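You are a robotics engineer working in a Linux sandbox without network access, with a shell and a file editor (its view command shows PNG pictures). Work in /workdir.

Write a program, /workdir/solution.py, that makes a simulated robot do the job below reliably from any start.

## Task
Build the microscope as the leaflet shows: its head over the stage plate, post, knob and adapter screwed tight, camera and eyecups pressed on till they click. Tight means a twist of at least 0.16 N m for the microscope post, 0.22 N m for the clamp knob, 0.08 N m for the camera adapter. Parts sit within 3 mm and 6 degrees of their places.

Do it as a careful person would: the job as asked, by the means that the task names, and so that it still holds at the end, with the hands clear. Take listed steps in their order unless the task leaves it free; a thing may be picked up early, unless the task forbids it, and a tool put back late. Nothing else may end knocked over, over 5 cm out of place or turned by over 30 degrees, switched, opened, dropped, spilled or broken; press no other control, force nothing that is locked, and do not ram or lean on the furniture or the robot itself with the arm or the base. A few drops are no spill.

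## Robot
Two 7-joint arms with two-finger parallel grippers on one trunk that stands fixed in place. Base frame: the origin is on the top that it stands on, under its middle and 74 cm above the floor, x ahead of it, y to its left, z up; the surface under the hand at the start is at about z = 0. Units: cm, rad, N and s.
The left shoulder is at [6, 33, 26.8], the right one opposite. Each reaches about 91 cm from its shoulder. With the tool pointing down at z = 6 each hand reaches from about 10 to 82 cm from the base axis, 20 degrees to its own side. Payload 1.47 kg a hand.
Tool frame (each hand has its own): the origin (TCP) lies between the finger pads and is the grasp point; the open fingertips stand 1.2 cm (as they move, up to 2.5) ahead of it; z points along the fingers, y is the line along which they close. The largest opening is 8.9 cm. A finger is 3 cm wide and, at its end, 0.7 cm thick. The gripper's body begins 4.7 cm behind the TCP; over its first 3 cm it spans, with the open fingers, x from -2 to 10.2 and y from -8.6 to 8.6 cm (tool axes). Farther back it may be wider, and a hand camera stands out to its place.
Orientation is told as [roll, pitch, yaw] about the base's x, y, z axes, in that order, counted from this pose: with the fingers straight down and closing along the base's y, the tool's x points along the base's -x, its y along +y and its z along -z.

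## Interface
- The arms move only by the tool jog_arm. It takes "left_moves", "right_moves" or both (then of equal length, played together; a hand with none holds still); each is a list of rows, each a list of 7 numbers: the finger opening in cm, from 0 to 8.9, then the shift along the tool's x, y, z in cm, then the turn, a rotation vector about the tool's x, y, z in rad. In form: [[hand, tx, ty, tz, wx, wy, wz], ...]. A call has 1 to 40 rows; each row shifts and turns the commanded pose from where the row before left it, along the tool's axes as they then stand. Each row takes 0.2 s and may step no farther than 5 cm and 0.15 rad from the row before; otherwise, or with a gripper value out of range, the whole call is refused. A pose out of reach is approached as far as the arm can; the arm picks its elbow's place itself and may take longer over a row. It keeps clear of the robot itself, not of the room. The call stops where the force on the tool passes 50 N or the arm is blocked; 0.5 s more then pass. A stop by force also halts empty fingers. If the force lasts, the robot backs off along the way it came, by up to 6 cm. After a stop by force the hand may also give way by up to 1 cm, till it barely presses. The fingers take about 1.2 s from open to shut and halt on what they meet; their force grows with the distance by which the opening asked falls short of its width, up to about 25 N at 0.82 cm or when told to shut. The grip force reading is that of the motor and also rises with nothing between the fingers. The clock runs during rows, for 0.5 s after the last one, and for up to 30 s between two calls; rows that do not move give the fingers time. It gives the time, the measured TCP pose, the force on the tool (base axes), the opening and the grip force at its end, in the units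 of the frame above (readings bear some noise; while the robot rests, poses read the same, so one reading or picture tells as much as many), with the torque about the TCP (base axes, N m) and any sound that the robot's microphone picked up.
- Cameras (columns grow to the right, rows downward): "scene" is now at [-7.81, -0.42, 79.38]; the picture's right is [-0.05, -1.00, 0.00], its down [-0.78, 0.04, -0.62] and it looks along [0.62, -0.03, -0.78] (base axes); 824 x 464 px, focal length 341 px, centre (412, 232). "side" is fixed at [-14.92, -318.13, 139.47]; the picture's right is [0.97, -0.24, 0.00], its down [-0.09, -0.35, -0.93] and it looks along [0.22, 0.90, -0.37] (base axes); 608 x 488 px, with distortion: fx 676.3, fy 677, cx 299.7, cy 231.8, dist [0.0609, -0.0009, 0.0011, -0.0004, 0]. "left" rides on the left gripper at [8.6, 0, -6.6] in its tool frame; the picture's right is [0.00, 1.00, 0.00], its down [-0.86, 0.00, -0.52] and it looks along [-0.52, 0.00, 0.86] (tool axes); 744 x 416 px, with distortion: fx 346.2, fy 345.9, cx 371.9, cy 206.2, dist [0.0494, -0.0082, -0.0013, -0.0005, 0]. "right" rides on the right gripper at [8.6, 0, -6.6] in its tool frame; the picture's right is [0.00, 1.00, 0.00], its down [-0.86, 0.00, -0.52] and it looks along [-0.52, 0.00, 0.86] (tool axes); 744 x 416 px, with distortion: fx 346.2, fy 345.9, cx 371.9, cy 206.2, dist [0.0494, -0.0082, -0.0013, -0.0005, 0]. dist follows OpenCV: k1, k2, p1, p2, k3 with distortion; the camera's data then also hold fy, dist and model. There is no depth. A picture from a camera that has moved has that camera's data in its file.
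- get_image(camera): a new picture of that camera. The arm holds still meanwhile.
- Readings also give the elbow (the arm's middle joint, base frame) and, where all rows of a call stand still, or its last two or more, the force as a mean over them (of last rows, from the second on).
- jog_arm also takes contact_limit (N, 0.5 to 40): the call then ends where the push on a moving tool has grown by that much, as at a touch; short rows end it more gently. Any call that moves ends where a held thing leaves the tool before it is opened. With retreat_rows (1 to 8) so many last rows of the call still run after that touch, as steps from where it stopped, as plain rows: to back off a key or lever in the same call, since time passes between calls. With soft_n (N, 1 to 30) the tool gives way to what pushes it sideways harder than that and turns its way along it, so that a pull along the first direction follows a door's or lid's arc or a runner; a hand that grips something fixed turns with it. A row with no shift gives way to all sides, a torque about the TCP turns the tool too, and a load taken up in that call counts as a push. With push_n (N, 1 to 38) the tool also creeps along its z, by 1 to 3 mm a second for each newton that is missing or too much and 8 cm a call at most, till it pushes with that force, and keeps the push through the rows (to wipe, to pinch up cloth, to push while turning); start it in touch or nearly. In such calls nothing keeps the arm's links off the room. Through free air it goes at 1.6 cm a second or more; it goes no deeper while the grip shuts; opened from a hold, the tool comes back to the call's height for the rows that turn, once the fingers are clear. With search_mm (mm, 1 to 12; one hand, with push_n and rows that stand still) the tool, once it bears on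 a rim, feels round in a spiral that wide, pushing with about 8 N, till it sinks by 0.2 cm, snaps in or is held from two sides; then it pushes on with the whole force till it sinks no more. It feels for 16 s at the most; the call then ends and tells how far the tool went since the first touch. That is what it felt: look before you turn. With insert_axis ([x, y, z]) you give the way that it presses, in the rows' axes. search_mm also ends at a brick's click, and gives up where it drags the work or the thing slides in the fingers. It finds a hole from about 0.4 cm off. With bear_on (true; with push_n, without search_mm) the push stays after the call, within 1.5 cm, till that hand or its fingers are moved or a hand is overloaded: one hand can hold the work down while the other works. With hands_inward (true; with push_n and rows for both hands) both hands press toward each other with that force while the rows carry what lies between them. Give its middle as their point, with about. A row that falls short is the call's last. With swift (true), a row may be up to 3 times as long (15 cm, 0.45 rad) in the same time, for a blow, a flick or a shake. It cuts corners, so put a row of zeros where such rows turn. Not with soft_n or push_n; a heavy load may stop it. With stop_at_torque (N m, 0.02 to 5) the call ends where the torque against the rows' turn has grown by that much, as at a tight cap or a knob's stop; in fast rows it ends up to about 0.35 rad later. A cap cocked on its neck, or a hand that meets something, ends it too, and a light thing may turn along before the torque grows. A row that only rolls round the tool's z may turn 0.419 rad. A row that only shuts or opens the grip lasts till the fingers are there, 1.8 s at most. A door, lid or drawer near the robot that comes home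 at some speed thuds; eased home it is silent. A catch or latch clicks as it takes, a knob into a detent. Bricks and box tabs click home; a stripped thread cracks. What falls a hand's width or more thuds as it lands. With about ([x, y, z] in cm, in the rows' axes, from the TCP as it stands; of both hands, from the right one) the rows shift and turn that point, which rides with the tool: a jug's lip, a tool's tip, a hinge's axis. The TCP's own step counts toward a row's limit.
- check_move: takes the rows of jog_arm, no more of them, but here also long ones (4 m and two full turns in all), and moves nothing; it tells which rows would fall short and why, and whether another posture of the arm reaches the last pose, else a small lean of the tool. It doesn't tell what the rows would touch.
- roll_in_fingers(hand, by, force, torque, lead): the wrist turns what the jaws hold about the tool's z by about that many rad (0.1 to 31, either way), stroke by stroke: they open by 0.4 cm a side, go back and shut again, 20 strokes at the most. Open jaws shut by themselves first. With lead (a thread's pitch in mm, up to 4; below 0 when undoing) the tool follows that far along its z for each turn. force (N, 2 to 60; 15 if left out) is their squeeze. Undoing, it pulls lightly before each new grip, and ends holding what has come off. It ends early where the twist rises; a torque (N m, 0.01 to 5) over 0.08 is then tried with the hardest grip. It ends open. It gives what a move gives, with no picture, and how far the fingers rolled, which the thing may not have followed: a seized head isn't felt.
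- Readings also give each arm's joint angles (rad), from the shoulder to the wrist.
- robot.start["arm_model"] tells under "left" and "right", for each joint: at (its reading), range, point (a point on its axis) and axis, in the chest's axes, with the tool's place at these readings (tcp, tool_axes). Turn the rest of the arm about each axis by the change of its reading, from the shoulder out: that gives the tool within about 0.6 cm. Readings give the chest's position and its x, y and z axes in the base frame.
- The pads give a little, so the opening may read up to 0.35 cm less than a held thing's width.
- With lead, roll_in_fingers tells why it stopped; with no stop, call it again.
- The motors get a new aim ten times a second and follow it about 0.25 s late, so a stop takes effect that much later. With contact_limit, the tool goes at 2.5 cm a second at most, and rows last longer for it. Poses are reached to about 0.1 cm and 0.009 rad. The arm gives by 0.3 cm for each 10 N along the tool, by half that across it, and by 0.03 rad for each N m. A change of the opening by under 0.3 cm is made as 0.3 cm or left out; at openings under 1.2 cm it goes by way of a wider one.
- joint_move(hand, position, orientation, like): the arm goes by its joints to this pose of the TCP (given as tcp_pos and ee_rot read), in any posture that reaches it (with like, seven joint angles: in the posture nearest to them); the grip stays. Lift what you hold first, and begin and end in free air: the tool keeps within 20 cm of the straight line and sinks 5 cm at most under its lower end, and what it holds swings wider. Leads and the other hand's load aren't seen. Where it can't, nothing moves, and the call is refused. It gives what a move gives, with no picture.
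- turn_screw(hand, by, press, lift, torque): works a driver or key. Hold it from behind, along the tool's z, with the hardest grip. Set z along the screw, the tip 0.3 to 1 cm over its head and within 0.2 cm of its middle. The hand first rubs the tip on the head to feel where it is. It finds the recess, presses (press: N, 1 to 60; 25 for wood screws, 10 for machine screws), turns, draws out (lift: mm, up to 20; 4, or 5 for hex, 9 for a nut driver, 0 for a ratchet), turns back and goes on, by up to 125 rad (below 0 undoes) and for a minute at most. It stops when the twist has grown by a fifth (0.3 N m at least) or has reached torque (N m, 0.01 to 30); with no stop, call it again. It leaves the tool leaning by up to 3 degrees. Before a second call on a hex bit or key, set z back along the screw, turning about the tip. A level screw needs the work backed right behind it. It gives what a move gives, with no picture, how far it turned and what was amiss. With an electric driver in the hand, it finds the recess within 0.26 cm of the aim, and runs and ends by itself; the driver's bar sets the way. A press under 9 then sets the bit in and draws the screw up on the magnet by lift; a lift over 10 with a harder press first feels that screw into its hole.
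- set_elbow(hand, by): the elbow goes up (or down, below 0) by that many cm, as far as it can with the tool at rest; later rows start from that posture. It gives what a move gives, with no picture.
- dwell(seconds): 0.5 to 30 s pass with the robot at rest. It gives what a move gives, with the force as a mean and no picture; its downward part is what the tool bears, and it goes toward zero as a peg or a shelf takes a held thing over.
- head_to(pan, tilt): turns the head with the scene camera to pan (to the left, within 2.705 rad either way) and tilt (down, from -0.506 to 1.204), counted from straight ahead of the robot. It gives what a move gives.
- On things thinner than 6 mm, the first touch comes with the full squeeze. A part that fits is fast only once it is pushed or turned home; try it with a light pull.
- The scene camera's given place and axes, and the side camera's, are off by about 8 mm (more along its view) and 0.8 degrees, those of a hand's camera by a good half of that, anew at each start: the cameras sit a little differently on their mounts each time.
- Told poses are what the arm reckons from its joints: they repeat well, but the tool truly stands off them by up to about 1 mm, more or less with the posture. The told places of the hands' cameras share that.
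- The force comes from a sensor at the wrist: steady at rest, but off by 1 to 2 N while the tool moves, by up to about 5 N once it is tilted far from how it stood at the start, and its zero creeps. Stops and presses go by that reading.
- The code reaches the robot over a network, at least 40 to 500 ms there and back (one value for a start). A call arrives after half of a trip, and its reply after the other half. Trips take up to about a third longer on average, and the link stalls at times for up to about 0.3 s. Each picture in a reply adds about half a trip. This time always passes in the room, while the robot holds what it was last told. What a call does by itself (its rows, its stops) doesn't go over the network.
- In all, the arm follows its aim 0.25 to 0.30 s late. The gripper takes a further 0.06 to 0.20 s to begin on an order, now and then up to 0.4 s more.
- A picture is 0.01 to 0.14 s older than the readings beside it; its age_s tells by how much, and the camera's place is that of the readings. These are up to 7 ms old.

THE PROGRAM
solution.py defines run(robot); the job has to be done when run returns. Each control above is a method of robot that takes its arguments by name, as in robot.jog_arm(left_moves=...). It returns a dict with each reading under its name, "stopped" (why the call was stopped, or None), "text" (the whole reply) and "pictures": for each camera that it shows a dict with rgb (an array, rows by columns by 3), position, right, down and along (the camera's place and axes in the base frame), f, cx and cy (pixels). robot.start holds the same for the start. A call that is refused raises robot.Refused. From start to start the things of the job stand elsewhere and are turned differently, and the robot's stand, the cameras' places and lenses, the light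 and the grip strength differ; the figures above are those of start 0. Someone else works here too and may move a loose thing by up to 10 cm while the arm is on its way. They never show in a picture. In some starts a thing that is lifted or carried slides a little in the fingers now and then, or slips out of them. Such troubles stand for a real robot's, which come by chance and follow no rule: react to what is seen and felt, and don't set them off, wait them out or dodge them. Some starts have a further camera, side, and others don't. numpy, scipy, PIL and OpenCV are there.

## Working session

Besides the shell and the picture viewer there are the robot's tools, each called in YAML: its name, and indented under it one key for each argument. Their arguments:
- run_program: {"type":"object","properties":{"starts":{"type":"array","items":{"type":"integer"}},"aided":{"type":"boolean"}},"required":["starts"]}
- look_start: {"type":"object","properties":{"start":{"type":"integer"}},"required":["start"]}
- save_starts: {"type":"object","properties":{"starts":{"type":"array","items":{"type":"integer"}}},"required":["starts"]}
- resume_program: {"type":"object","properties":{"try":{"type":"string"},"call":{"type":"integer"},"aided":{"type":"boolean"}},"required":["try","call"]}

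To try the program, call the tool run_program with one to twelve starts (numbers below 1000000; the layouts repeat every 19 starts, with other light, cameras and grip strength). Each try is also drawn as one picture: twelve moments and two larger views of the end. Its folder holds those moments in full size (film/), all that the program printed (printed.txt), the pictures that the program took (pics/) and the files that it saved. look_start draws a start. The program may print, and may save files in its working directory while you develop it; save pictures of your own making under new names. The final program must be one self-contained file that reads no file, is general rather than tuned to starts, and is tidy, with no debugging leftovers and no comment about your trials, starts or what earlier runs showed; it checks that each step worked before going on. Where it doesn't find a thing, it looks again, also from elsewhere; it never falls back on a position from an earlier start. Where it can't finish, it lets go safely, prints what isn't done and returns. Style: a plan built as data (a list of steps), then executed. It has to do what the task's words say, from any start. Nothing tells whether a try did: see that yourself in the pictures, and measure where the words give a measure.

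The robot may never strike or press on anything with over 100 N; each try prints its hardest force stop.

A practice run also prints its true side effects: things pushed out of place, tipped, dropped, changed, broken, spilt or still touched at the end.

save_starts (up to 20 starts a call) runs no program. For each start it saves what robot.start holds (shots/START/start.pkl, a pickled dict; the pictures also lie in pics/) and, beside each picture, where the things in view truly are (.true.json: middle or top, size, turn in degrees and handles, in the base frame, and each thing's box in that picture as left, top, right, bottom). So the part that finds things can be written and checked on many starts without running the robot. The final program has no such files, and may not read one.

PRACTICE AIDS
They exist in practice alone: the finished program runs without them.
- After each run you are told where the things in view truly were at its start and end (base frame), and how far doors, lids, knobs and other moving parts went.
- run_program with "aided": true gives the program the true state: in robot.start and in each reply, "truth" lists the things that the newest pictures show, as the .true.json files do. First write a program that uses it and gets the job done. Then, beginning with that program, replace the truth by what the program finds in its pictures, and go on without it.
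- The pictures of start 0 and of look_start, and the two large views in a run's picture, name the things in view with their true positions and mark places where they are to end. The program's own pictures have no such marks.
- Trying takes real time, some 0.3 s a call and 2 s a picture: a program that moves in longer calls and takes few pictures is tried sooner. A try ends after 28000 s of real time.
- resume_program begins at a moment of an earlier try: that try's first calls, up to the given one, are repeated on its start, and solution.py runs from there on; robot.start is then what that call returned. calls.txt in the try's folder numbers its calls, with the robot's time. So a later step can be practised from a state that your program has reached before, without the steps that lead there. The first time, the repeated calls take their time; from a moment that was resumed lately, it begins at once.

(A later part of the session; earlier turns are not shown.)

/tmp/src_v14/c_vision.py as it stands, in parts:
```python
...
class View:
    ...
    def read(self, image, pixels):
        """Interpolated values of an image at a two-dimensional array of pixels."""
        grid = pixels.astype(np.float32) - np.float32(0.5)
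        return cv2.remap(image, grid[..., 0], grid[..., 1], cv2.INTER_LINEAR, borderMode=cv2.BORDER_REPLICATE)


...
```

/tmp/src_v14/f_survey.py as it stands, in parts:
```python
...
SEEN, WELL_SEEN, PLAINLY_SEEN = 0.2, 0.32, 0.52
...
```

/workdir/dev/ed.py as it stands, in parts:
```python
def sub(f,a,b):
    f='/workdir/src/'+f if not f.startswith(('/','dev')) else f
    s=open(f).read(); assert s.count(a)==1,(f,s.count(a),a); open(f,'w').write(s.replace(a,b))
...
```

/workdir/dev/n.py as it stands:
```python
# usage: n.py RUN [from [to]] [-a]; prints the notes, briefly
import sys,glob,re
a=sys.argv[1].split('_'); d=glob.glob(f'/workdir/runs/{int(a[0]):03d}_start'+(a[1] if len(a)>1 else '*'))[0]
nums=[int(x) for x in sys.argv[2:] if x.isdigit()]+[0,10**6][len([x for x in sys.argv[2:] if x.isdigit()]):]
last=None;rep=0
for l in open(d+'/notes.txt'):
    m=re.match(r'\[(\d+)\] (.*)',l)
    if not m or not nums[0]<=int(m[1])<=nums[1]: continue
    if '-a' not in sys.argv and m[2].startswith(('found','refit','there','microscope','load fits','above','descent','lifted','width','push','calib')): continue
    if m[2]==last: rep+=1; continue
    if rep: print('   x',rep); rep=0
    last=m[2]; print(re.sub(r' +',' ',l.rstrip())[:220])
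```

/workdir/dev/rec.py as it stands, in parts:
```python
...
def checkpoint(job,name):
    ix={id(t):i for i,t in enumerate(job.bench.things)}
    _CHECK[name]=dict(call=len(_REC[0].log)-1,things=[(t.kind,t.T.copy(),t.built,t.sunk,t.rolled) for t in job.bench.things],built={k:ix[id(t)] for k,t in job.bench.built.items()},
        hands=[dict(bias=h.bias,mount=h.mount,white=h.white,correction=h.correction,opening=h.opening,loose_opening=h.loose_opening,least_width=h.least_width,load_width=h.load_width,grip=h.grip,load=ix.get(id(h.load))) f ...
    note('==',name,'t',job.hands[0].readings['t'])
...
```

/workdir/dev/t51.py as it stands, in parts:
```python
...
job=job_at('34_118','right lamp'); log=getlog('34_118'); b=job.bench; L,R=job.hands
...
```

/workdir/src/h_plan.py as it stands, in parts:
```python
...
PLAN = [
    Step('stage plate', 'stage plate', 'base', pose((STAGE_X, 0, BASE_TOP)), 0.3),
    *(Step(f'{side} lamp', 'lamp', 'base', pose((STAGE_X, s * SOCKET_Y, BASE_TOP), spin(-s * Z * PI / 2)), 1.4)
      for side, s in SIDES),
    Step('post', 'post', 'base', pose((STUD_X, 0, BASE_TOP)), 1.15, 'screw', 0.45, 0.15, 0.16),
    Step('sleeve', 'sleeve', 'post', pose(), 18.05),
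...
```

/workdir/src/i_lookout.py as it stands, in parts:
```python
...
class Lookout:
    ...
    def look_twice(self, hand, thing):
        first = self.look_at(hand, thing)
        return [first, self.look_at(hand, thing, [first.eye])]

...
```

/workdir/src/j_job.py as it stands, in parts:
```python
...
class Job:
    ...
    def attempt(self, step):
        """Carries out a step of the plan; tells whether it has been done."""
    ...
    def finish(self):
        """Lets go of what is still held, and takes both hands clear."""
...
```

```bash
cd /workdir && cat src/i_lookout.py src/h_plan.py
```

```text
# ---------------------------------------------------------------- looking

SEEKING_ORDER = ('head', 'focus arm', 'sleeve', 'post', 'camera', 'knob', 'stage plate', 'eyepiece', 'eyepiece',
                 'adapter', 'lamp', 'lamp', 'eyecup', 'eyecup')
# How far a built part, with all on it, may have moved since it was seen: along and about its own axes.
PLAY = {'base': (0.3, 0.3, 0.08, 0.005, 0.005, 0.03), 'focus arm': (0.06, 0.06, 0.04, 0.012, 0.012, 0.04),
        'head': (0.08, 0.08, 0.04, 0.012, 0.012, 0.08)}
# How a held part may have moved between the fingers, in the tool's axes.
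SMALL_SLIDES = [np.eye(4), *(pose(s * 0.7 * axis) for s in (-1, 1) for axis in (X, Z)),
                *(turned(s * 0.15 * Y) for s in (-1, 1))]
LARGE_SLIDES = [*(pose((0.7 * x, 0, 0.7 * z)) for x in range(-3, 4) for z in range(5)),
                *(turned(s * angle * Y) for s in (-1, 1) for angle in (0.3, 0.45, 0.6, 0.8))]
# Each station of a sweep: x and y of its target on the mat, and the camera's distance, heading and dip.
FIRST_SWEEP = ((0, 24, 38, PI / 2, 1.3), (-12, 24, 36, PI, 1.2), (0, 26, 38, -PI / 2, 1.3), (10, 22, 34, 0, 1.15))
SECOND_SWEEP = ((-18, 8, 34, PI, 1.3), (-12, 32, 28, 2.4, 1.2), (8, 36, 28, 0.8, 1.2), (12, 10, 28, 0, 1.3))


class Lookout:
    """Takes the hand cameras to where they see well, and keeps the bench's poses up to date."""

    def __init__(self, bench):
        self.bench = bench

    def look_along(self, hand, target, distance, heading, dip):
        """A view from about the given direction, or None."""
        changes = [(turn, -rise) for turn in (0, 0.3, -0.3, 0.6, -0.6) for rise in (0, 0.1, 0.2)]
        tools = [vantage(target, distance, heading + turn, dip + sink) for turn, sink in changes]
        index = self.bench.go_to_any(hand, tools, np.abs(changes) @ (6, 10))
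        return None if index is None else hand.look()

    def look_at(self, hand, thing, earlier=(), distance=18.0):
        """A view of a thing from a free side, unlike the sides that the `earlier` eyes see it from."""
        middle, others = thing.middle(), self.bench.solids([thing])
        points = apply(thing.T, hull_points(thing.kind)[::9])
        distance += 0.5 * np.linalg.norm(np.ptp(points, axis=0))
        tools = [vantage(middle, distance + farther, heading, dip) for farther in (0, 7)
                 for heading in np.arange(12) * PI / 6 for dip in (0.6, 0.8, 1.0, 1.25)]
        costs = []
        for tool in tools:
            eye = (tool @ CAMERA_MOUNT)[:3, 3]
            hidden = first_hit(others, eye, unit(points - eye))[0] < np.linalg.norm(points - eye, axis=1) - 0.5
            alike_view = sum(ramp(angle_between(eye - middle, other - middle), 0.9, 0.2) for other in earlier)
            costs.append(8 * hidden.mean() + 4 * alike_view + 0.2 * np.linalg.norm(eye - middle))
        if self.bench.go_to_any(hand, tools, np.array(costs)) is None:
            raise NoWay(f'the {hand.side} hand finds no view of the {thing.kind}')
        return hand.look()

    def look_twice(self, hand, thing):
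        first = self.look_at(hand, thing)
        return [first, self.look_at(hand, thing, [first.eye])]

    def look_around(self, hand, target, distance):
        """Views of a place from above, from three sides; a far place is viewed from as near as the arm gets."""
        self.bench.give_way_to(hand)
        out = (target - hand.arm.points[1]) * (1, 1, 0)
        target = target - unit(out) * max(np.linalg.norm(out) - 60, 0)
        views = [self.look_along(hand, target, distance, heading * hand.outward, 1.3)
                 for heading in (-PI / 2, PI, PI / 2)]
        return [view for view in views if view]

    def sweep(self, hand, stations=FIRST_SWEEP):
        """Views of the hand's half of the bench."""
        side, mat = hand.outward, self.bench.one('mat').T
        views = [self.look_along(hand, apply(mat, (x, side * y + 2, 0)), distance, side * heading, dip)
                 for x, y, distance, heading, dip in stations]
        return [view for view in views if view]

    def sweep_all(self, first, stations):
        views = []
        for hand in (first, self.bench.other(first)):
            self.bench.give_way_to(hand)
            views += self.sweep(hand, stations)
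        return views

    def assume_base(self, base, berth=6.0):
        """Lays the bench out around the base; the parts, and the easel give or take `berth`, are not yet seen."""
        bench = self.bench
        base = pose((*base[:2, 3], MAT_TOP), spin(Z * yaw_of(base)))
        mat = shifted(base, -Z * MAT_TOP)
        bench.set_room(pose(mat[:3, 3]))
        bench.built['base'] = Thing('base', base, True)
        bench.things = [Thing('mat', mat), bench.built['base']]
        bench.unseen = [block('white', (-27, 24), (-42, 48), (0, 13), T=pose(mat[:3, 3])),
                        *(s.moved(pose((x, y, 0))) for x in (17.5, mat[0, 3] - 25) for y in (-berth, berth)
                          for s in MODELS['leaflet'])]

    def seek_base_from_above(self, picture):
        scene = View(picture)
        scene.set_white(white_of([scene]))
        self.assume_base(pose(seek_base([scene], (25, -45), (80, 45), 0.5)[1][:3, 3]))

    def park_both(self):
        """Takes the hands up and aside; for an arm that stands within the easel's berth, the berth is narrowed."""
        bench, base = self.bench, self.bench.one('base').T
        for hand in bench.hands:
            for berth in (6, 4, 2, 0):
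                self.assume_base(base, berth)
                with suppress(NoWay):
                    bench.park(hand)
                    break
        self.assume_base(base)

    def calibrate_on_base(self, hand):
        """Views of the base on which the hand's camera has been calibrated, and the base's pose in them."""
        bench = self.bench
        for distance in (28, 34, 25):
            base = bench.one('base').T
            views = self.look_around(hand, apply(base, 1.3 * Z), distance)
            base, strength = calibrate(hand, views, base) if len(views) > 1 else (base, 0.0)
            note('calibrated', hand.side, len(views), base[:2, 3], yaw_of(base), strength)
            if strength > 0.4:
                return views, base
            hand.mount = np.eye(4)
            bench.park(hand)
            self.seek_base_from_above(hand.call('get_image', camera='scene')['pictures']['scene'])
        raise Trouble('the base is not to be seen')

    def find_things(self, views):
        """The things that the views show, and whether all of them are seen well enough."""
        bench, mat = self.bench, self.bench.one('mat').T
        chart = Chart(views, mat[:2, 3] + (-30, -42), mat[:2, 3] + (25, 50), 0.25, bench.ground)
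        found = [find_leaflet(views, mat)]
        known = [bench.one('base'), Thing('fixtures', mat), Thing('leaflet', found[0][1])]
        for kind in SEEKING_ORDER:
            found.append(find_part(bench, chart, kind, known, enough=SEEN))
            known.append(Thing(kind, found[-1][1]))
            note('found', kind, known[-1].T[:3, 3], found[-1][0])
        return known[1:], min(strength for strength, _ in found) >= SEEN + 0.05

    def survey(self, picture):
        """Finds the base, calibrates both hand cameras on it, and finds the leaflet and the parts."""
        bench, views, bases = self.bench, [], []
        self.seek_base_from_above(picture)
        self.park_both()
        for hand in bench.hands:
            base_views, base = self.calibrate_on_base(hand)
            bases.append(base)
            hand.bias = (bases[0] - base)[:3, 3]
            for view in base_views:
                view.shift(hand.bias)
            self.assume_base(bases[0])
            views += base_views + self.sweep(hand)
        things, sure = self.find_things(views)
        if not sure:
            things, _ = self.find_things(views + self.sweep_all(hand, SECOND_SWEEP))
        bench.things, bench.unseen = bench.things + things, []

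    def refit(self, thing, views):
        """Corrects a part's pose by close views; returns how well it is seen."""
        others = self.bench.solids([thing])
        if thing.sunk:
            play = (0.08, 0.005, 0.005) if thing.built else (0.5, 0.1, 0.1)
            freedom = freedom_on_ground(thing.kind, thing.T, 0.3, *play)
            T, strength = fit(views, MODELS[thing.kind], thing.T, freedom, others, (8, 4, 2))
        else:
            T, strength = max((fit_loose(views, thing.kind, start, others, shift=0.4)
                               for start in leanings(self.bench, thing.kind, thing.T)), key=lambda f: f[1])
        note('refit', thing.kind, (T - thing.T)[:3, 3], 'up', T[2, :3], strength)
        if strength >= SEEN:
            thing.T = T
        return strength

    def is_gone(self, thing, view):
        """Whether a view that should show a part shows that it is no longer in its place."""
        others = self.bench.solids([thing])
        if hidden_share(view, thing, others) > 0.6:
            return False
        shifts = thing.T[:3, :3].T @ swing(Z, thing.middle() - view.eye) * (0.3, 0.3, 0.03)
        T, strength = fit([view], MODELS[thing.kind], thing.T, np.vstack([shifts, np.zeros((3, 3))]), others)
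        note('there', thing.kind, (T - thing.T)[:3, 3], strength)
        return strength < 0.15 or gap(T, thing.T)[0] > 0.45

    def seek_near(self, thing, views, reach, middle=None):
        """How well a part is seen at its likeliest place within `reach` of where it was, and its pose there."""
        bench, middle = self.bench, thing.middle()[:2] if middle is None else middle
        known = [other for other in bench.things if other is not thing and other.kind != 'mat'] + thing.mirages
        chart = Chart(views, middle - reach, middle + reach, 0.25, bench.ground, bench.solids([thing]))
        strength, T = find_part(bench, chart, thing.kind, known, thing.upset)
        note('seek', thing.kind, None if T is None else T[:3, 2:].T, strength)
        return strength, T

    def has_fallen_in(self, hand, thing, step):
        """Whether a part that has left the fingers over the seat of a step now sits in it, turned as it was held."""
        seat, was = self.bench.seat_of(step), thing.T
        over = inverse(seat) @ was
        if thing.kind == step.kind and np.linalg.norm(over[:2, 3]) < 2.5:
            thing.T, thing.sunk = seat @ pose(step.catch * Z, spin(Z * yaw_of(over))), step.depth
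            with self.bench.missing(thing):
                if self.refit(thing, self.look_twice(hand, thing)) < WELL_SEEN + 0.1:
                    thing.T, thing.sunk = was, 0.0
        return thing.sunk > 0

    def find_again(self, thing, hand):
        """Looks for a part that has moved or fallen: first around where it was, then twice over the whole bench."""
        bench, target, was = self.bench, np.r_[thing.middle()[:2], 1.0], thing.T
        with bench.missing(thing):
            thing.T = pose(target * (1, 1, 0)) @ all_rests(thing.kind)[0]
            try:
                views = self.look_around(hand, target, 34)
                strength, T = self.seek_near(thing, views, 17) if views else (0.0, None)
                for stations, enough in ((FIRST_SWEEP, WELL_SEEN + 0.1), (SECOND_SWEEP, WELL_SEEN)):
                    if strength < enough:
                        views += self.sweep_all(hand, stations)
                        strength, T = self.seek_near(thing, views, 48, bench.one('mat').T[:2, 3])
            finally:
                thing.T = was if thing.sunk else thing.T
        if strength < SEEN:
            thing.missed = []
            raise Lost(f'the {thing.kind} is not to be found')
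        thing.T, thing.sunk = T, 0.0

    def weigh_rival(self, hand, thing, strength):
        """Seeks a faintly seen part elsewhere too, and takes that for it which looks more like it from close by."""
        bench, rival = self.bench, Thing(thing.kind, thing.T)
        bench.things.append(rival)
        thing.proven = True
        with suppress(Trouble):
            self.find_again(rival, hand)
            bench.give_way_to(bench.hand_near(rival))
            thing.proven = self.refit(rival, self.look_twice(bench.hand_near(rival), rival)) < strength + 0.08
        bench.things.remove(rival)
        if not thing.proven:
            thing.T, thing.failed, thing.missed = rival.T, [], []
            raise Trouble(f'the {thing.kind} lies elsewhere')

    def examine(self, hand, thing):
        """Finds a loose part's exact pose from two close views, and returns them."""
        if any(gap(thing.T, mirage.T)[0] < 2.5 for mirage in thing.mirages):
            self.find_again(thing, hand)
        for _ in range(2):
            self.bench.give_way_to(hand)
            views = self.look_twice(hand, thing)
            strength, enough = self.refit(thing, views), PLAINLY_SEEN if thing.upset else WELL_SEEN
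            if strength < enough and not thing.sunk:
                other_strength, T = self.seek_near(thing, views, 13)
                if other_strength > max(strength + 0.05, SEEN):
                    thing.T = T
                    strength = self.refit(thing, views)
            if SEEN <= strength < enough and not thing.proven:
                self.weigh_rival(hand, thing, strength)
            if strength >= SEEN:
                thing.T = right_end_up(thing, views, self.bench.solids([thing]))
                return views
            self.find_again(thing, hand)
        raise Trouble(f'the {thing.kind} is not seen clearly')

    def refit_microscope(self, views, place):
        """Corrects the poses of all that is built, as they show around a place; returns how well they are seen."""
        bench = self.bench
        names = [name for name in PLAY if name in bench.built]
        groups, play = [bench.riders(name) for name in names], np.array([PLAY[name] for name in names])
        groups = [[thing for thing in group if thing not in upper] for group, upper in zip(groups, [*groups[1:], []])]
        frames = [pose(place), *(group[0].T for group in groups[1:])]
        bodies = [([s.moved(inverse(frame)) for thing in group for s in thing.solids()], bench.solids(group))
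                  for frame, group in zip(frames, groups)]

        def poses(values):
            chain, move = [], np.eye(4)
            for frame, change in zip(frames, values.reshape(-1, 6) * play):
                chain.append(move @ nudged(frame, change))
                move = chain[-1] @ inverse(frame)
            return chain

        values, strength = fit_linked(views, bodies, poses, play.size, (14, 8, 4, 2))
        note('microscope', values.reshape(-1, 6) * play * (1, 1, 1, 57.3, 57.3, 57.3), strength)
        if strength >= SEEN:
            found = poses(values)
            level = pose(found[0][:3, 3], spin(Z * yaw_of(found[0]))) @ inverse(found[0])
            for group, frame, T in zip(groups, frames, found):
                for thing in group:
                    thing.T = level @ T @ inverse(frame) @ thing.T
        return strength

    def review(self, hand, thing):
        """Views of a part on the microscope, by which all that is built has been placed anew, even if it was moved."""
        bench, base = self.bench, self.bench.built['base'].T
        views = self.look_twice(hand, thing)
        if self.refit_microscope(views, thing.middle()) < WELL_SEEN:
            views += self.look_around(hand, base[:3, 3], 42)
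            found = seek_base(views, base[:2, 3] - 25, base[:2, 3] + 25, 0.3)[1]
            for rider in bench.riders('base'):
                rider.T = found @ inverse(base) @ rider.T
            self.refit_microscope(views, found[:3, 3])
        return views

    def sight_seat(self, step, view, held):
        """The pose of a seat as a close view shows it: by the built solids around its mouth, then by its host."""
        bench, seat = self.bench, self.bench.seat_of(step)
        T = mouth = pose(apply(seat, step.depth * Z))
        for things, slack in ((list(bench.built.values()), 0.3), ([bench.built[step.host]], 0.1)):
            solids = [s.moved(inverse(mouth)) for thing in things for s in thing.solids()
                      if s.distance(mouth[:3, 3]) < 10]
            others, freedom = [*bench.solids(things), *held.solids()], np.diag([slack, slack, 0.08, 0, 0, 0])[:, :3]
            found, strength = fit([view], solids, T, freedom, others, (8, 4, 2) if slack > 0.1 else (3, 2))
            if strength < WELL_SEEN and slack > 0.1:
                found, strength = max((fit([view], solids, shifted(T, 0.5 * np.array(by)), freedom, others, (8, 4, 2))
                                       for by in (0 * X, X, -X, Y, -Y)), key=lambda f: f[1])
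            note('sight', (found - mouth)[:3, 3], strength)
            T = found if strength >= SEEN else T
        return T @ inverse(mouth) @ seat

    def refit_load(self, hand, view):
        """Corrects how the held part sits in the fingers, where it may have slid or tipped; False if it isn't seen.

        One view tells distance poorly, so a small change along the line of sight is not believed.
        """
        thing, grip = hand.load, hand.grip
        if thing.kind in GIVE and hand.width < hand.load_width - 0.3:  # squashed out of shape
            return True
        at, axes = grip[:3, 3], grip[:3, :3].T
        shifts = [np.r_[axis * size, 0, 0, 0] for axis, size in zip(axes, (0.3, 0.05, 0.3))]
        turns = [np.r_[np.cross(at, axis), axis] * size for axis, size in zip(axes, (0.01, 0.06, 0.01))]
        pinched = min(MODELS[thing.kind], key=lambda s: s.distance(apply(grip, (fingertip(hand.width) - 1) * Z)))
        if pinched.corner == pinched.half[0] and thing.kind not in ROUND:  # a round piece may roll between the pads
            turns.append(0.08 * np.r_[np.cross(pinched.T[:3, 3], pinched.T[:3, 2]), pinched.T[:3, 2]])
        was, freedom = view.tool @ inverse(grip), np.transpose(shifts + turns)
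        T, strength = fit([view], MODELS[thing.kind], was, freedom, (), (4, 3, 2))
        for slides in (SMALL_SLIDES, LARGE_SLIDES):
            fits = [fit([view], MODELS[thing.kind], view.tool @ slide @ inverse(grip), freedom, (), (12, 6, 3, 2))
                    for slide in slides]
            note('load fits', strength, np.sort([f[1] for f in fits])[::-1][:5])
            better = [f for f in fits if f[1] > max(strength + 0.1, 0.27)]
            T, strength = max([(T, strength), *better], key=lambda f: f[1])
            if strength >= WELL_SEEN:
                break
        moved, sight = apply(T, at) - apply(was, at), unit(apply(was, at) - view.eye)
        T = shifted(T, -sight * (moved @ sight) * ramp(np.linalg.norm(moved), 0.45, 0.25))
        note('load', thing.kind, (inverse(view.tool) @ T @ grip)[:3, 3], spin_vector((inverse(view.tool) @ T @ grip)[:3, :3]), 'sight', moved @ sight, strength)
        if strength >= SEEN:
            hand.grip = inverse(T) @ view.tool
        return strength >= SEEN or thing.kind in GIVE

    def seat_error(self, step, thing, views):
        """Fits a part at its seat; returns how well it is seen there, and its shift and turn from the seat."""
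        bench = self.bench
        seat, others = bench.seat_of(step), bench.solids([thing])
        freedom = freedom_on_ground(thing.kind, seat, 0.3, 0.3, 0.05, 0.1)
        T, strength = fit(views, MODELS[thing.kind], seat, freedom, others)
        error = inverse(seat) @ T
        note('seated', step.name, error[:3, 3], spin_vector(error[:3, :3]) * 57.3, strength)
        return strength, error[:3, 3], spin_vector(error[:3, :3])
# ---------------------------------------------------------------- the plan


@dataclass(frozen=True, eq=False)
class Step:
    """A part goes to the pose `seat` in the frame of its host, the last `depth` cm of the way along its own axis.

    It is set in, screwed tight or pressed till it clicks; a thread or a catch first stops it `catch` cm short.
    """
    name: str
    kind: str
    host: str
    seat: np.ndarray
    depth: float
    join: str = 'set'
    catch: float = 0.0
    pitch: float = 0.0
    torque: float = 0.0

    @property
    def lead(self):
        """How far over its seat the part is brought, so that it stays clear even if it has slid in the fingers."""
        return self.depth + 4.0


@dataclass(frozen=True, eq=False)
class Swing:
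    """A built part is swung about its upright axis until its point `mark` is within `limit` of the base's middle line.

    It is led by one of the `handles`; the screw of the step `clamp` is slackened meanwhile.
    """
    name: str
    part: str
    mark: tuple
    handles: tuple
    clamp: Step = None
    limit: float = 0.14


SIDES = (('left', 1), ('right', -1))
CLAMP = Step('clamp knob', 'knob', 'post', pose((0, 0, 17.0)), 1.05, 'screw', 0.75, 0.125, 0.22)
PLAN = [
    Step('stage plate', 'stage plate', 'base', pose((STAGE_X, 0, BASE_TOP)), 0.3),
    *(Step(f'{side} lamp', 'lamp', 'base', pose((STAGE_X, s * SOCKET_Y, BASE_TOP), spin(-s * Z * PI / 2)), 1.4)
      for side, s in SIDES),
    Step('post', 'post', 'base', pose((STUD_X, 0, BASE_TOP)), 1.15, 'screw', 0.45, 0.15, 0.16),
    Step('sleeve', 'sleeve', 'post', pose(), 18.05),
    Step('focus arm', 'focus arm', 'post', pose((0, 0, 11.0)), 7.05),
    CLAMP,
    Swing('focus arm over the stage', 'focus arm', (8.42, 0, 0), ('focus arm',), CLAMP),
    Step('head', 'head', 'focus arm', pose((8.42, 0, -2.2)), 4.0),
    Step('camera adapter', 'adapter', 'head', pose((0, 0, 8.8)), 0.8, 'screw', 0.25, 0.125, 0.08),
    Swing('head over the stage', 'focus arm', (8.42, 0, 0), ('focus arm', 'camera adapter'), CLAMP, 0.22),
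    Step('camera', 'camera', 'camera adapter', pose((0, 0, 3.0)), 0.78, 'click', 0.2),
    *(Step(f'{side} eyepiece', 'eyepiece', 'head', BRIDGE @ pose((0, s * TUBE_Y, TUBE_END - 1.8)), 1.8)
      for side, s in SIDES),
    Swing('head straight', 'head', (9.2, 0, 13.2), ('left eyepiece', 'right eyepiece')),
    *(Step(f'{side} eyecup', 'eyecup', f'{side} eyepiece', pose((0, 0, 4.37)), 0.63, 'click', 0.22)
      for side, _ in SIDES),
    Swing('head straight at the end', 'head', (9.2, 0, 13.2), ('left eyecup', 'right eyecup')),
]
```

```bash
cd /workdir && cat src/e_bench.py && cat dev/resume.py dev/sab.py build.py
```

```text
# ---------------------------------------------------------------- the bench and ways across it

WALL_FROM_MAT = 58.0
TRAVEL_ROOM, LEAST_ROOM = 2.0, 1.05
AMPLE_ROOM = (TRAVEL_ROOM, TRAVEL_ROOM, 4.5, 4.5)  # for the other arm, the links, the gripper and the load
SWIVEL = np.array([0.6, 0, -0.6, 0, 0, 0, 0])
DETOURS = tuple(product((2, 12), (-14, 14), (3, 14)))


class Bench:
    """What is known to stand on the bench and around it, and where the hands can go."""

    def __init__(self, hands):
        self.hands, self.things, self.room, self.unseen = hands, [], [], []
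        self.built = {}

    def set_room(self, mat):
        """The bench top, the head camera's mast, and the wall with its switch box to the left of the mat."""
        self.room = [block('white', (-30, 120), (-120, 120), (-20, 0)), block('black', (-25, 1), (-5, 5), (0, 90)),
                     block('white', (-110, 100), (WALL_FROM_MAT, 90), (0, 120), T=mat),
                     block('white', (-27, 25), (WALL_FROM_MAT - 5, 90), (36, 70), T=mat)]

    def all(self, kind):
        return [thing for thing in self.things if thing.kind == kind]

    def one(self, kind):
        return self.all(kind)[0]

    def loose(self, kind=None):
        parts = [thing for thing in self.things if thing.kind in GRIPS and not thing.built]
        return [part for part in parts if kind in (None, part.kind)]

    def seat_of(self, step):
        return self.built[step.host].T @ step.seat

    def riders(self, name):
        """A built part and all that sits on it."""
        return [self.built[name], *(thing for step in PLAN if isinstance(step, Step) and step.host == name
                                    and step.name in self.built for thing in self.riders(step.name))]

    def other(self, hand):
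        return self.hands[self.hands[0] is hand]

    def hand_near(self, thing):
        return self.hands[0 if thing.T[1, 3] > 0 else 1]

    def solids(self, but=()):
        loads = [hand.load for hand in self.hands]
        return [s for thing in self.things if thing not in but and thing not in loads for s in thing.solids()]

    @contextmanager
    def missing(self, thing):
        """Keeps the hands out of the room around a part's last place while the part is sought."""
        self.unseen = [block('white', (-14, 14), (-14, 14), (1, 13), T=pose(thing.middle() * (1, 1, 0)))]
        self.unseen += thing.solids() if thing.sunk else []
        try:
            yield
        finally:
            self.unseen = []

    def ground(self, xy):
        """The height of what a small thing would rest on at xy: the bench, the mat or the base."""
        points, height = np.concatenate([xy, np.zeros_like(xy[..., :1])], -1), 0.0
        for kind, half, top in (('mat', MAT_HALF, MAT_TOP), ('base', (11, 8.5), MAT_TOP + BASE_TOP)):
            for thing in self.all(kind):
                height = np.where((np.abs(apply(inverse(thing.T), points)[..., :2]) < half).all(-1), top, height)
        return height

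    def gripper_room(self, tools, opening, but=(), enough=3.0):
        balls = gripper_balls(opening)
        return clearance([*self.solids(but), *self.room, *self.unseen], carried(balls, tools), balls[:, 3], enough)

    def load_room(self, kind, poses, but=()):
        balls = model_balls(kind)
        return clearance([*self.solids(but), *self.room, *self.unseen], carried(balls, poses), balls[:, 3], 5.0)

    def arm_room(self, hand, joints, extra=()):
        """How clear the links are of the room, of their own pedestal and of things, beyond a margin."""
        arm = hand.arm
        moving, bulk = arm.links > 0, arm.bulk(joints)
        solids = [*self.solids(), *self.room, *self.unseen, *extra]
        room = clearance(solids, bulk[:, moving], arm.balls[moving, 3], 6.0)
        pedestal = rod('white', arm.points[1] * (1, 1, 0), arm.points[1] + 4 * Z, 9.0)
        balls = gripper_balls(WIDE_OPEN)
        own = clearance([pedestal, *extra], carried(balls, arm.tools(joints)), balls[:, 3], 6.0)
        return np.minimum(room, own) - ARM_ROOM

    def mutual_room(self, hand, joints):
        """How clear this arm is of the other one, beyond a margin."""
        other, balls = self.other(hand), gripper_balls(WIDE_OPEN)
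        balls = np.vstack([balls[balls[:, 3] >= 1], [(0, y, 0, 2.5) for y in (-4, 0, 4)]])
        mine, theirs = (np.concatenate([h.arm.bulk(q), carried(balls, h.arm.tools(q))], 1)
                        for h, q in ((hand, joints), (other, other.joints)))
        radii = np.r_[hand.arm.balls[:, 3], balls[:, 3]]
        gaps = np.linalg.norm(mine[:, :, None] - theirs[0], axis=-1) - radii[:, None] - radii
        return gaps.min((1, 2)) - 3.0

    def travel_room(self, hand, joints):
        """For each posture: how clear the arm is of the other one, and how clear its links, gripper and load are."""
        tools = hand.arm.tools(joints)
        gripper = self.gripper_room(tools, hand.width, enough=5.0)
        load = self.load_room(hand.load.kind, tools @ inverse(hand.grip)) if hand.load else gripper
        return np.c_[self.mutual_room(hand, joints), self.arm_room(hand, joints) + 1, gripper, load]

    def route(self, hand, goal, room, gain, detours=()):
        """Postures through which the joints can go straight to the posture `goal` with so much room.

        Where an end is tight, that room must grow by `gain` for each cm away from it.
        """
        start, arm = hand.joints, hand.arm
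        ends = np.array([start, goal])
        tools = arm.tools(ends)
        lifts = [(0, 0, 8), (0, 0, 16), (-6, 0, 14), (-10, 0, 24), (0, 0, 26), *detours]
        raised, reached = arm.solve(np.array([shifted(T, lift) for T in tools for lift in lifts]),
                                    np.repeat(ends, len(lifts), 0))
        high = [[share * start[0] + (1 - share) * goal[0], -0.1, 0, 1.7, 0, 1.5, roll]
                for share in (0, 0.5, 1) for roll in (start[6], goal[6])]
        nodes = np.vstack([ends, raised[reached], high])
        end_room = np.minimum(self.travel_room(hand, ends) - 0.3, room)
        cost = np.linalg.norm((nodes[:, None] - nodes) * (1.5, 1.5, 1, 1.2, 0.6, 0.6, 0.3), axis=-1) + 0.3
        passed = set()

        def passable(i, j):
            count = 3 + int(np.abs((nodes[j] - nodes[i]) * (2, 2, 1, 1.5, 1, 1, 0.5)).sum() / 0.06)
            postures = np.linspace(nodes[i], nodes[j], count)
            away = np.linalg.norm(arm.tools(postures)[:, None, :3, 3] - tools[:, :3, 3], axis=-1)
            wanted = np.minimum((end_room + gain * np.maximum(away[..., None] - 1, 0)).min(1), room)
            return (self.travel_room(hand, postures) >= wanted).all()

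        while True:
            lengths, previous = shortest_path(np.where(np.isfinite(cost), cost, 0), indices=0, return_predecessors=True)
            if not np.isfinite(lengths[1]):
                return None
            path = [1]
            while path[0]:
                path.insert(0, previous[path[0]])
            for i, j in zip(path, path[1:]):
                if (i, j) not in passed and not passable(i, j):
                    cost[i, j] = cost[j, i] = np.inf
                    break
                passed.add((i, j))
            else:
                return nodes[path]

    def travel(self, hand, goal):
        """Takes a hand to the posture `goal`; False, with no move, where there is no way."""
        if self.mutual_room(hand, goal)[0] < 0:
            return False
        wishes = ((AMPLE_ROOM, 0.25), (TRAVEL_ROOM, 0.25), (TRAVEL_ROOM, 0.03), (LEAST_ROOM, 0.03),
                  (LEAST_ROOM, 0.03, DETOURS))
        routes = (self.route(hand, goal, *wish) for wish in wishes)
        route = next((route for route in routes if route is not None), None)
        if route is None:
            return False
        for a, b in zip(route, route[1:]):
            hops = math.ceil(np.abs((b - a) * (1, 1, 1, 1, 0.8, 0.8, 0.4)).max() / 0.65 - 0.02)
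            for posture in np.linspace(a, b, hops + 1)[1:]:
                hand.swing_to(posture)
        return True

    def postures(self, hand, tools, seeds=None):
        """Joint angles for each tool pose and how awkward they are; inf where the arm can't take the pose.

        Without seeds, the elbow leans inward where that gives a cramped arm more room.
        """
        q, reached = hand.arm.solve(tools, seeds)
        room = self.arm_room(hand, q, self.other(hand).berth)
        cost = (ramp(room, 3, 0) + 2 * ramp(q[:, 3], 1.1, 0.55) + 2 * ramp(q[:, 3], 2.85, 3.05)
                + 3 * ramp(np.abs(q[:, 5]), 0.6, 0.15) + 2 * ramp(np.abs(q[:, [4, 6]]), 2.3, 3.0).sum(1)
                + 0.3 * np.abs(q[:, 4]) + 0.1 * np.abs(q[:, 6]))
        cost = np.where(reached & (room > 0), cost, np.inf)
        cramped = np.flatnonzero(reached & (room < 1.0) & (q[:, 0] < 0.5))
        if seeds is None and len(cramped):
            leaning, other_cost = self.postures(hand, tools[cramped], q[cramped] + SWIVEL)
            better = other_cost < cost[cramped]
            q[cramped[better]], cost[cramped[better]] = leaning[better], other_cost[better]
        return q, cost

    def go_to_any(self, hand, tools, costs=0.0):
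        """Takes a hand to the handiest of several tool poses; returns its index, or None if none can be reached."""
        tools = np.asarray(tools)
        joints, cost = self.postures(hand, tools)
        room = self.travel_room(hand, joints).min(1)
        cost = cost + costs + 0.25 * np.abs(joints - hand.joints).sum(1) + 8 * ramp(room, TRAVEL_ROOM, LEAST_ROOM)
        cost[room < LEAST_ROOM] = np.inf
        for index in np.argsort(cost)[:6]:
            if np.isfinite(cost[index]) and self.travel(hand, joints[index]):
                return index
        return None

    def park(self, hand):
        """Takes a hand up and as far out to its own side as there is room."""
        side = min(42.0, self.one('mat').T[1, 3] + 38) if hand.outward > 0 else 50.0
        places = np.array([(33, side, 42), (38, side - 4, 46), (30, side - 9, 48), (30, 29, 48), (30, 24, 48)])
        tools = [pose(place * (1, hand.outward, 1), spin(Z * yaw) @ TOOL_DOWN)
                 for place in places for yaw in np.arange(8) * PI / 4]
        if self.go_to_any(hand, tools, np.repeat([0, 2, 4, 6, 8], 8)) is None:
            raise NoWay(f'the {hand.side} hand finds no way aside')
        hand.berth = hand.arm.berth(hand.joints)

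    def give_way_to(self, hand):
        """Parks the other hand; if this one hinders that, it is parked first."""
        try:
            self.park(self.other(hand))
        except NoWay:
            self.park(hand)
            self.park(self.other(hand))


def vantage(target, distance, heading, dip):
    """The tool pose from which the hand's camera looks at a target along a heading, dipped below the level."""
    along = spin(Z * heading) @ spin(Y * dip) @ X
    right = spin(Z * heading) @ Y
    return pose(target - distance * along, np.c_[right, np.cross(along, right), along]) @ inverse(CAMERA_MOUNT)
# usage: python3 dev/resume.py RUN CHECKPOINT [main file]; builds a solution.py that goes on from that checkpoint
from env import *
import base64,subprocess,zlib
run,name=sys.argv[1:3]; d=rundir(run)
state=pickle.load(open(d+'/check.pkl','rb'))[name]
start=pickle.load(open(d+'/log.pkl','rb'))[0][2]
if os.path.exists(d+'/origin.pkl'): start,offset=pickle.load(open(d+'/origin.pkl','rb'))
else: offset=0
log=pickle.load(open(d+'/log.pkl','rb'))
refused=sum(isinstance(r,str) for n,a,r in log[:state['call']+1])
call=state['call']+offset
blob=base64.b64encode(zlib.compress(pickle.dumps((state,{k:v for k,v in start.items() if k!='pictures'},call)))).decode()
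body=open('dev/'+sys.argv[3]+'.py').read() if len(sys.argv)>3 else '''def go(job,name):
    for step in PLAN:
        if PLAN.index(step)>=[s.name for s in PLAN].index(name.replace(' hover','')):
            checkpoint(job,step.name); (job.install if isinstance(step,Step) else job.straighten)(step)
    job.finish()
'''
open('dev/main_resume.py','w').write(f'''import base64,zlib,pickle
{body}
def run(robot):
    state,start,call=pickle.loads(zlib.decompress(base64.b64decode({blob!r})))
    pickle.dump((start,call),open('origin.pkl','wb'))
    go(restore(robot,state,start),{name!r})
''')
subprocess.run(['python3','build.py','main_resume','rec'])
print(os.path.basename(d),'call',call,'refused before',refused,'t',state['readings']['t'])
# dev only: lets a carried part fall now and then, to practise the recovery
_SAB=dict(rng=None,due=None,done=set())
def _fall(hand):
    note('SABOTAGE',hand.load.kind,(hand.T@inverse(hand.grip))[:3,3]); was=hand.opening
    for o in (min(8.9,hand.load_width+1.6),)*2+(was,):
        hand.call('jog_arm',**{hand.side+'_moves':[[o,0,0,0,0,0,0]]})
    hand.check_load()
_lift=Job.lift; _swing=Hand.swing_to
def _sab_lift(s,hand):
    rng=_SAB['rng']=_SAB['rng'] or np.random.default_rng(int(abs(hand.T[0,3])*1000))
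    ok=_lift(s,hand); _SAB['due']=None
    if ok and id(hand.load) not in _SAB['done'] and rng.random()<0.5:
        _SAB['done'].add(id(hand.load))
        if rng.random()<0.35: _fall(hand)
        else: _SAB['due']=rng.uniform(0.1,0.8)
    return ok
def _sab_swing(s,joints,splits=3):
    if s.load and _SAB['due']:
        share,_SAB['due']=_SAB['due'],None; _swing(s,s.joints+share*(joints-s.joints)); _fall(s)
    _swing(s,joints,splits)
Job.lift=_sab_lift; Hand.swing_to=_sab_swing
import sys,glob,re
parts=[open(f).read().strip('\n') for f in sorted(glob.glob('/workdir/src/*.py'))]
if sys.argv[1:]:
    parts+=[open('/workdir/dev/'+a+'.py').read().strip('\n') for a in sys.argv[1:]]
text='\n\n\n'.join(parts)+'\n'
if not sys.argv[1:]:
    text=re.sub(r'^ +(note|rep|checkpoint)\(.*\)\n','',text,flags=re.M)
open('/workdir/solution.py','w').write(text)
compile(text,'solution.py','exec')
```

```bash
cd /workdir && cp -r src /tmp/src_v15a && python3 - <<'E'
exec(open('/workdir/dev/ed.py').read())
sub('i_lookout.py',"self.look_twice(hand, thing)) < WELL_SEEN + 0.1:","self.look_twice(hand, thing)) < WELL_SEEN:")
E
cat > dev/main_swing.py <<'E'
def go(job,name):
    for step in PLAN[[s.name for s in PLAN].index('head over the stage'):]:
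        checkpoint(job,step.name); print(step.name, job.attempt(step))
    job.finish()
E
ls runs | tail -20; python3 dev/resume.py 056_154 'camera' main_swing; cat dev/rec.py; grep -n "SEEN" src/c_vision.py src/f_survey.py | head
```

```text
052_start163
053_start138
053_start161
053_start163
054_start154
054_start156
054_start157
054_start158
054_start167
054_start182
055_start159
055_start160
055_start164
055_start165
055_start166
055_start169
056_start154
056_start157
056_start165
056_start166
056_start154 call 510 refused before 0 t 1266.6
import pickle as _pickle, time as _time, traceback as _tb
_REC=[None]; _CHECK={}; _NOTES=[]
np.set_printoptions(precision=2,suppress=True,linewidth=200)
def _fmt(a):
    if isinstance(a,(float,np.floating)): return '%.2f'%a
    return str(a).replace('\n',' / ')
def note(*a):
    _NOTES.append('[%d] '%(len(_REC[0].log)-1)+' '.join(_fmt(x) for x in a))
def rep(tag,hand,goal):
    note(tag,(hand.readings['stopped'] or '')[30:130],(inverse(goal)@hand.T@inverse(hand.grip))[:3,3],hand.reading('wrist_force'),hand.width,hand.sounds)
def checkpoint(job,name):
    ix={id(t):i for i,t in enumerate(job.bench.things)}
    _CHECK[name]=dict(call=len(_REC[0].log)-1,things=[(t.kind,t.T.copy(),t.built,t.sunk,t.rolled) for t in job.bench.things],built={k:ix[id(t)] for k,t in job.bench.built.items()},
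        hands=[dict(bias=h.bias,mount=h.mount,white=h.white,correction=h.correction,opening=h.opening,loose_opening=h.loose_opening,least_width=h.least_width,load_width=h.load_width,grip=h.grip,load=ix.get(id(h.load))) for h in job.hands],readings={k:v for k,v in job.hands[0].readings.items() if k!='pictures'})
    note('==',name,'t',job.hands[0].readings['t'])
def restore(robot,state,start):
    class R:
        def __getattr__(s,n): return getattr(robot,n)
    r=R(); r.start=start; job=Job(r); job.hands[0].readings.update(state['readings']); b=job.bench
    b.things=[Thing(*t) for t in state['things']]; b.built={k:b.things[i] for k,i in state['built'].items()}; b.set_room(pose(b.one('mat').T[:3,3]))
    for h,d in zip(job.hands,state['hands']):
        h.__dict__.update(d); h.load=None if d['load'] is None else b.things[d['load']]
    return job
class Recorder:
    """dev only: logs every call for offline replay"""
    def __init__(s, robot):
        s._r=robot; s.start=robot.start; s.Refused=robot.Refused; s.log=[('start',{},s._strip(robot.start))]
    def _strip(s,rep):
        rep=dict(rep)
        if rep.get('pictures'): rep['pictures']={c:{k:v for k,v in p.items() if k!='rgb'} for c,p in rep['pictures'].items()}
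        return rep
    def __getattr__(s,name):
        f=getattr(s._r,name)
        def call(**k):
            try: rep=f(**k)
            except s._r.Refused as e:
                s.log.append((name,k,str(e))); raise
            s.log.append((name,k,s._strip(rep)))
            if rep.get('heard'): note('HEARD',rep['heard'])
            if rep.get('stopped') and not any(w in rep['stopped'] for w in ('as was asked','torque asked','it sank')): note('STOP',name,rep['stopped'][:200])
            return rep
        return call
_run=run
def run(robot):
    r=_REC[0]=Recorder(robot)
    try: _run(r)
    except Exception: note(_tb.format_exc()[-500:]); print(_tb.format_exc()[-100:])
    finally:
        _pickle.dump(r.log,open('log.pkl','wb')); _pickle.dump(_CHECK,open('check.pkl','wb')); open('notes.txt','w').write('\n'.join(_NOTES)+'\n'); print('cpu %.0f'%_time.process_time())
src/f_survey.py:5:SEEN, WELL_SEEN, PLAINLY_SEEN = 0.2, 0.32, 0.52
src/f_survey.py:227:        if is_free(Thing(kind, T), among=[o for o in known if o.built or o.kind == kind or strength < WELL_SEEN]):
src/f_survey.py:237:        if not fallen or len(places) == 4 or max(fitted, key=lambda f: f[0])[1] > PLAINLY_SEEN:
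src/f_survey.py:247:def find_part(bench, chart, kind, known, upset=False, enough=WELL_SEEN):
src/f_survey.py:250:    if laid[0] >= (WELL_SEEN + 0.1 if kind == 'lamp' else enough):
```

resume_program:
  try: "056_start154"
  call: 510
  aided: true

```text
start 154: the program ran to its end; ended at 1919 s after 340 calls; force stops 0; side effects: none; picture: runs/057_start154/film.png
truly, at the start (base frame, cm): stage plate middle [63.6, 40.8, 0.4], turned -37.0 degrees; spot lamp middle [68.2, -22.1, 0.8], turned 145.0 degrees; spot lamp middle [66.4, -12.6, 1.4], turned 153.0 degrees; spacer sleeve middle [61.5, -13.5, 6.2], turned 90.0 degrees; focus arm middle [45.9, -13.5, 3.7], turned 90.0 degrees; microscope head middle [44.0, -25.3, 6.6], turned -17.0 degrees; eyepiece middle [41.5, 21.5, 3.2], turned 90.0 degrees; eyepiece middle [48.0, 21.5, 3.2], turned 90.0 degrees; microscope post middle [51.3, 15.2, 2.4], turned 90.0 degrees; clamp knob middle [42.2, 37.4, 1.0], turned -158.0 degrees; eyecup middle [54.7, 21.5, 1.5], turned 90.0 degrees; eyecup middle [62.5, 21.0, 1.5], turned 121.0 degrees; camera adapter middle [59.6, 28.2, 2.6], turned 67.0 degrees; microscope camera middle [43.3, 27.9, 2.6], turned -70.0 degrees; microscope base middle [51.5, 2.0, 2.2], turned 90.0 degrees; work tray middle [51.5, 2.0, 1.1], turned 90.0 degrees
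truly, at the end (base frame, cm): stage plate middle [51.9, 1.9, 2.7], turned -8.0 degrees; spot lamp middle [52.0, 6.9, 6.1], turned -90.0 degrees; spot lamp middle [52.0, -3.0, 6.1], turned 90.0 degrees; spacer sleeve middle [43.6, 1.9, 7.8], turned 136.0 degrees; focus arm middle [48.4, 1.8, 16.3], turned 90.0 degrees; microscope head middle [54.1, 2.0, 17.0], turned 92.0 degrees; eyepiece middle [59.2, 5.2, 22.4], turned -54.0 degrees; eyepiece middle [59.3, -1.0, 22.3], turned 180.0 degrees; microscope post middle [43.6, 1.9, 11.4], turned -139.0 degrees; clamp knob middle [43.6, 1.9, 20.2], turned -167.0 degrees; eyecup middle [61.2, -0.9, 24.2], turned 104.0 degrees; eyecup middle [61.0, 5.2, 24.2], turned 116.0 degrees; camera adapter middle [51.9, 1.9, 21.8], turned 8.0 degrees; microscope camera middle [51.9, 1.9, 24.8], turned -100.0 degrees
truly, parts that move: postal box right front ear turns from 90 (shut) to 0 (open) degrees: -0 at the start, -0 to -0 on the way, -0 at the end; postal box inner wall turns from 90 (shut) to 0 (open) degrees: 0 at the start, 0 to 0 on the way, 0 at the end; postal box front wall turns from 90 (shut) to 0 (open) degrees: -0 at the start, -0 to -0 on the way, -0 at the end
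head over the stage True
camera True
left eyepiece True
right eyepiece True
head straight True
left eyecup True
right eyecup True
head straight at the end True
cpu 59
```

```bash
cd /workdir && python3 dev/n.py 057_154 | head -70
```

```text
[0] == head over the stage t 1266.60
[0] offset head over the stage -0.52
[0] hold knob 0.07 left 0
[8] roll -1.00 37.77 None
[10] hold adapter 0.21 left 0
[18] swung None [ 1. -4.7 0.3]
[20] hold knob 0.07 left 0
[28] roll 31 37.94 the twist at the wrist rose to the torque asked for
[36] offset head over the stage -0.53
[36] hold knob 0.07 left 0
[42] roll -1.00 36.95 None
[44] hold adapter 0.21 left 0
[52] swung None [ 1.1 -4.1 0.3]
[54] hold knob 0.07 left 0
[62] roll 31 37.75 the twist at the wrist rose to the torque asked for
[69] offset head over the stage -0.24
[69] hold knob 0.07 left 0
[75] roll -1.00 36.76 None
[77] hold adapter 0.22 left 0
[85] swung None [-0.4 -2.9 1.7]
[87] hold knob 0.07 left 0
[95] roll 31 37.56 the twist at the wrist rose to the torque asked for
[102] offset head over the stage -0.14
[102] == camera t 1499.80
[102] leg camera 0.57 right 1 0.55 [52.02 1.87 22.89] True
[112] leg camera 0.91 right 1 0.55 [52.02 1.87 22.89] True
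[122] load camera [0.01 0.01 0.01] [-0. 0.03 -0. ] sight 0.12 0.33
[126] load camera [ 0. -0. 0.] [-0. 0. -0.] sight 0.15 0.46
[127] == camera hover t 1542.60
[128] load camera [0. 0. 0.] [0. 0. 0.] sight 0.15 0.45
[128] sight [-0.03 0.09 -0.13] 0.25
[128] sight [-0.07 0.07 -0.11] 0.42
[131] press [-0.18 -0.02 0.42] [-0.5 0.8 -0.1] 3.91
[136] HEARD snap
[137] eased [-0.6 3. 2.3] [-0.02 0.01 0.15]
[144] seated camera [0.02 0. 0.03] [-0. -0.62 0. ] 0.63
[144] == left eyepiece t 1569.60
[144] leg eyepiece 2.27 left 6 1.10 [57.37 5.34 20.58] True
[152] leg eyepiece 2.12 left 8 1.25 [57.37 5.34 20.58] True
[164] load eyepiece [-0.02 -0.01 -0.02] [-0. -0. 0.] sight -0.22 0.40
[171] load eyepiece [-0. -0.01 -0.01] [0. 0.01 0. ] sight -0.23 0.42
[172] == left eyepiece hover t 1622.10
[173] load eyepiece [-0. -0. -0.] [-0. -0. 0.] sight -0.23 0.42
[173] sight [-0.06 0.23 -0.07] 0.39
[173] sight [-0.04 0.17 -0.07] 0.45
[176] press [0.18 0.09 1.9 ] [ 3.3 -0.6 2.9] 3.07
[177] search it sank and bears again, or is held from two sides; the commanded pose is now the measured one [-0.18 0.1 0.09] [ 0.1 -0.9 0. ] 3.07
[178] eased [-0.17 0.1 0.09] [ 0.2 -0.5 0.7] 3.07
[187] seated left eyepiece [-0. 0.03 0.02] [-0.08 0.65 0. ] 0.69
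[187] == right eyepiece t 1649.00
[187] leg eyepiece 2.74 left 7 1.25 [57.61 -0.76 20.57] True
[192] leg eyepiece 2.70 left 7 1.25 [57.61 -0.76 20.57] True
[201] load eyepiece [ 0.01 -0. 0.01] [0. 0.01 0. ] sight -0.14 0.31
[206] load eyepiece [0. 0. 0.] [ 0. -0.02 0. ] sight -0.13 0.50
[207] == right eyepiece hover t 1687.80
[208] load eyepiece [0. 0. 0.] [ 0. -0.02 0. ] sight -0.15 0.46
[208] sight [0.05 0.01 0.02] 0.47
[208] sight [ 0.11 0.01 -0.02] 0.66
[211] press [ 0.07 -0.05 -0.07] [ 2.9 -0.6 2.9] 3.07
[218] seated right eyepiece [ 0.04 -0.05 0.01] [-0.56 0.64 0. ] 0.60
[218] == head straight t 1704.20
[218] offset head straight 0.37
[218] hold eyepiece 0.60 left 5
[224] swung None [-1.6 0.9 0.2]
[232] offset head straight 0.18
[232] hold eyepiece 0.60 left 5
[239] swung None [-0.6 1.4 1.7]
[246] offset head straight 0.09
[246] == left eyecup t 1759.70
[246] leg eyecup 2.14 left 7 1.25 [60.65 5.26 23.72] True
```

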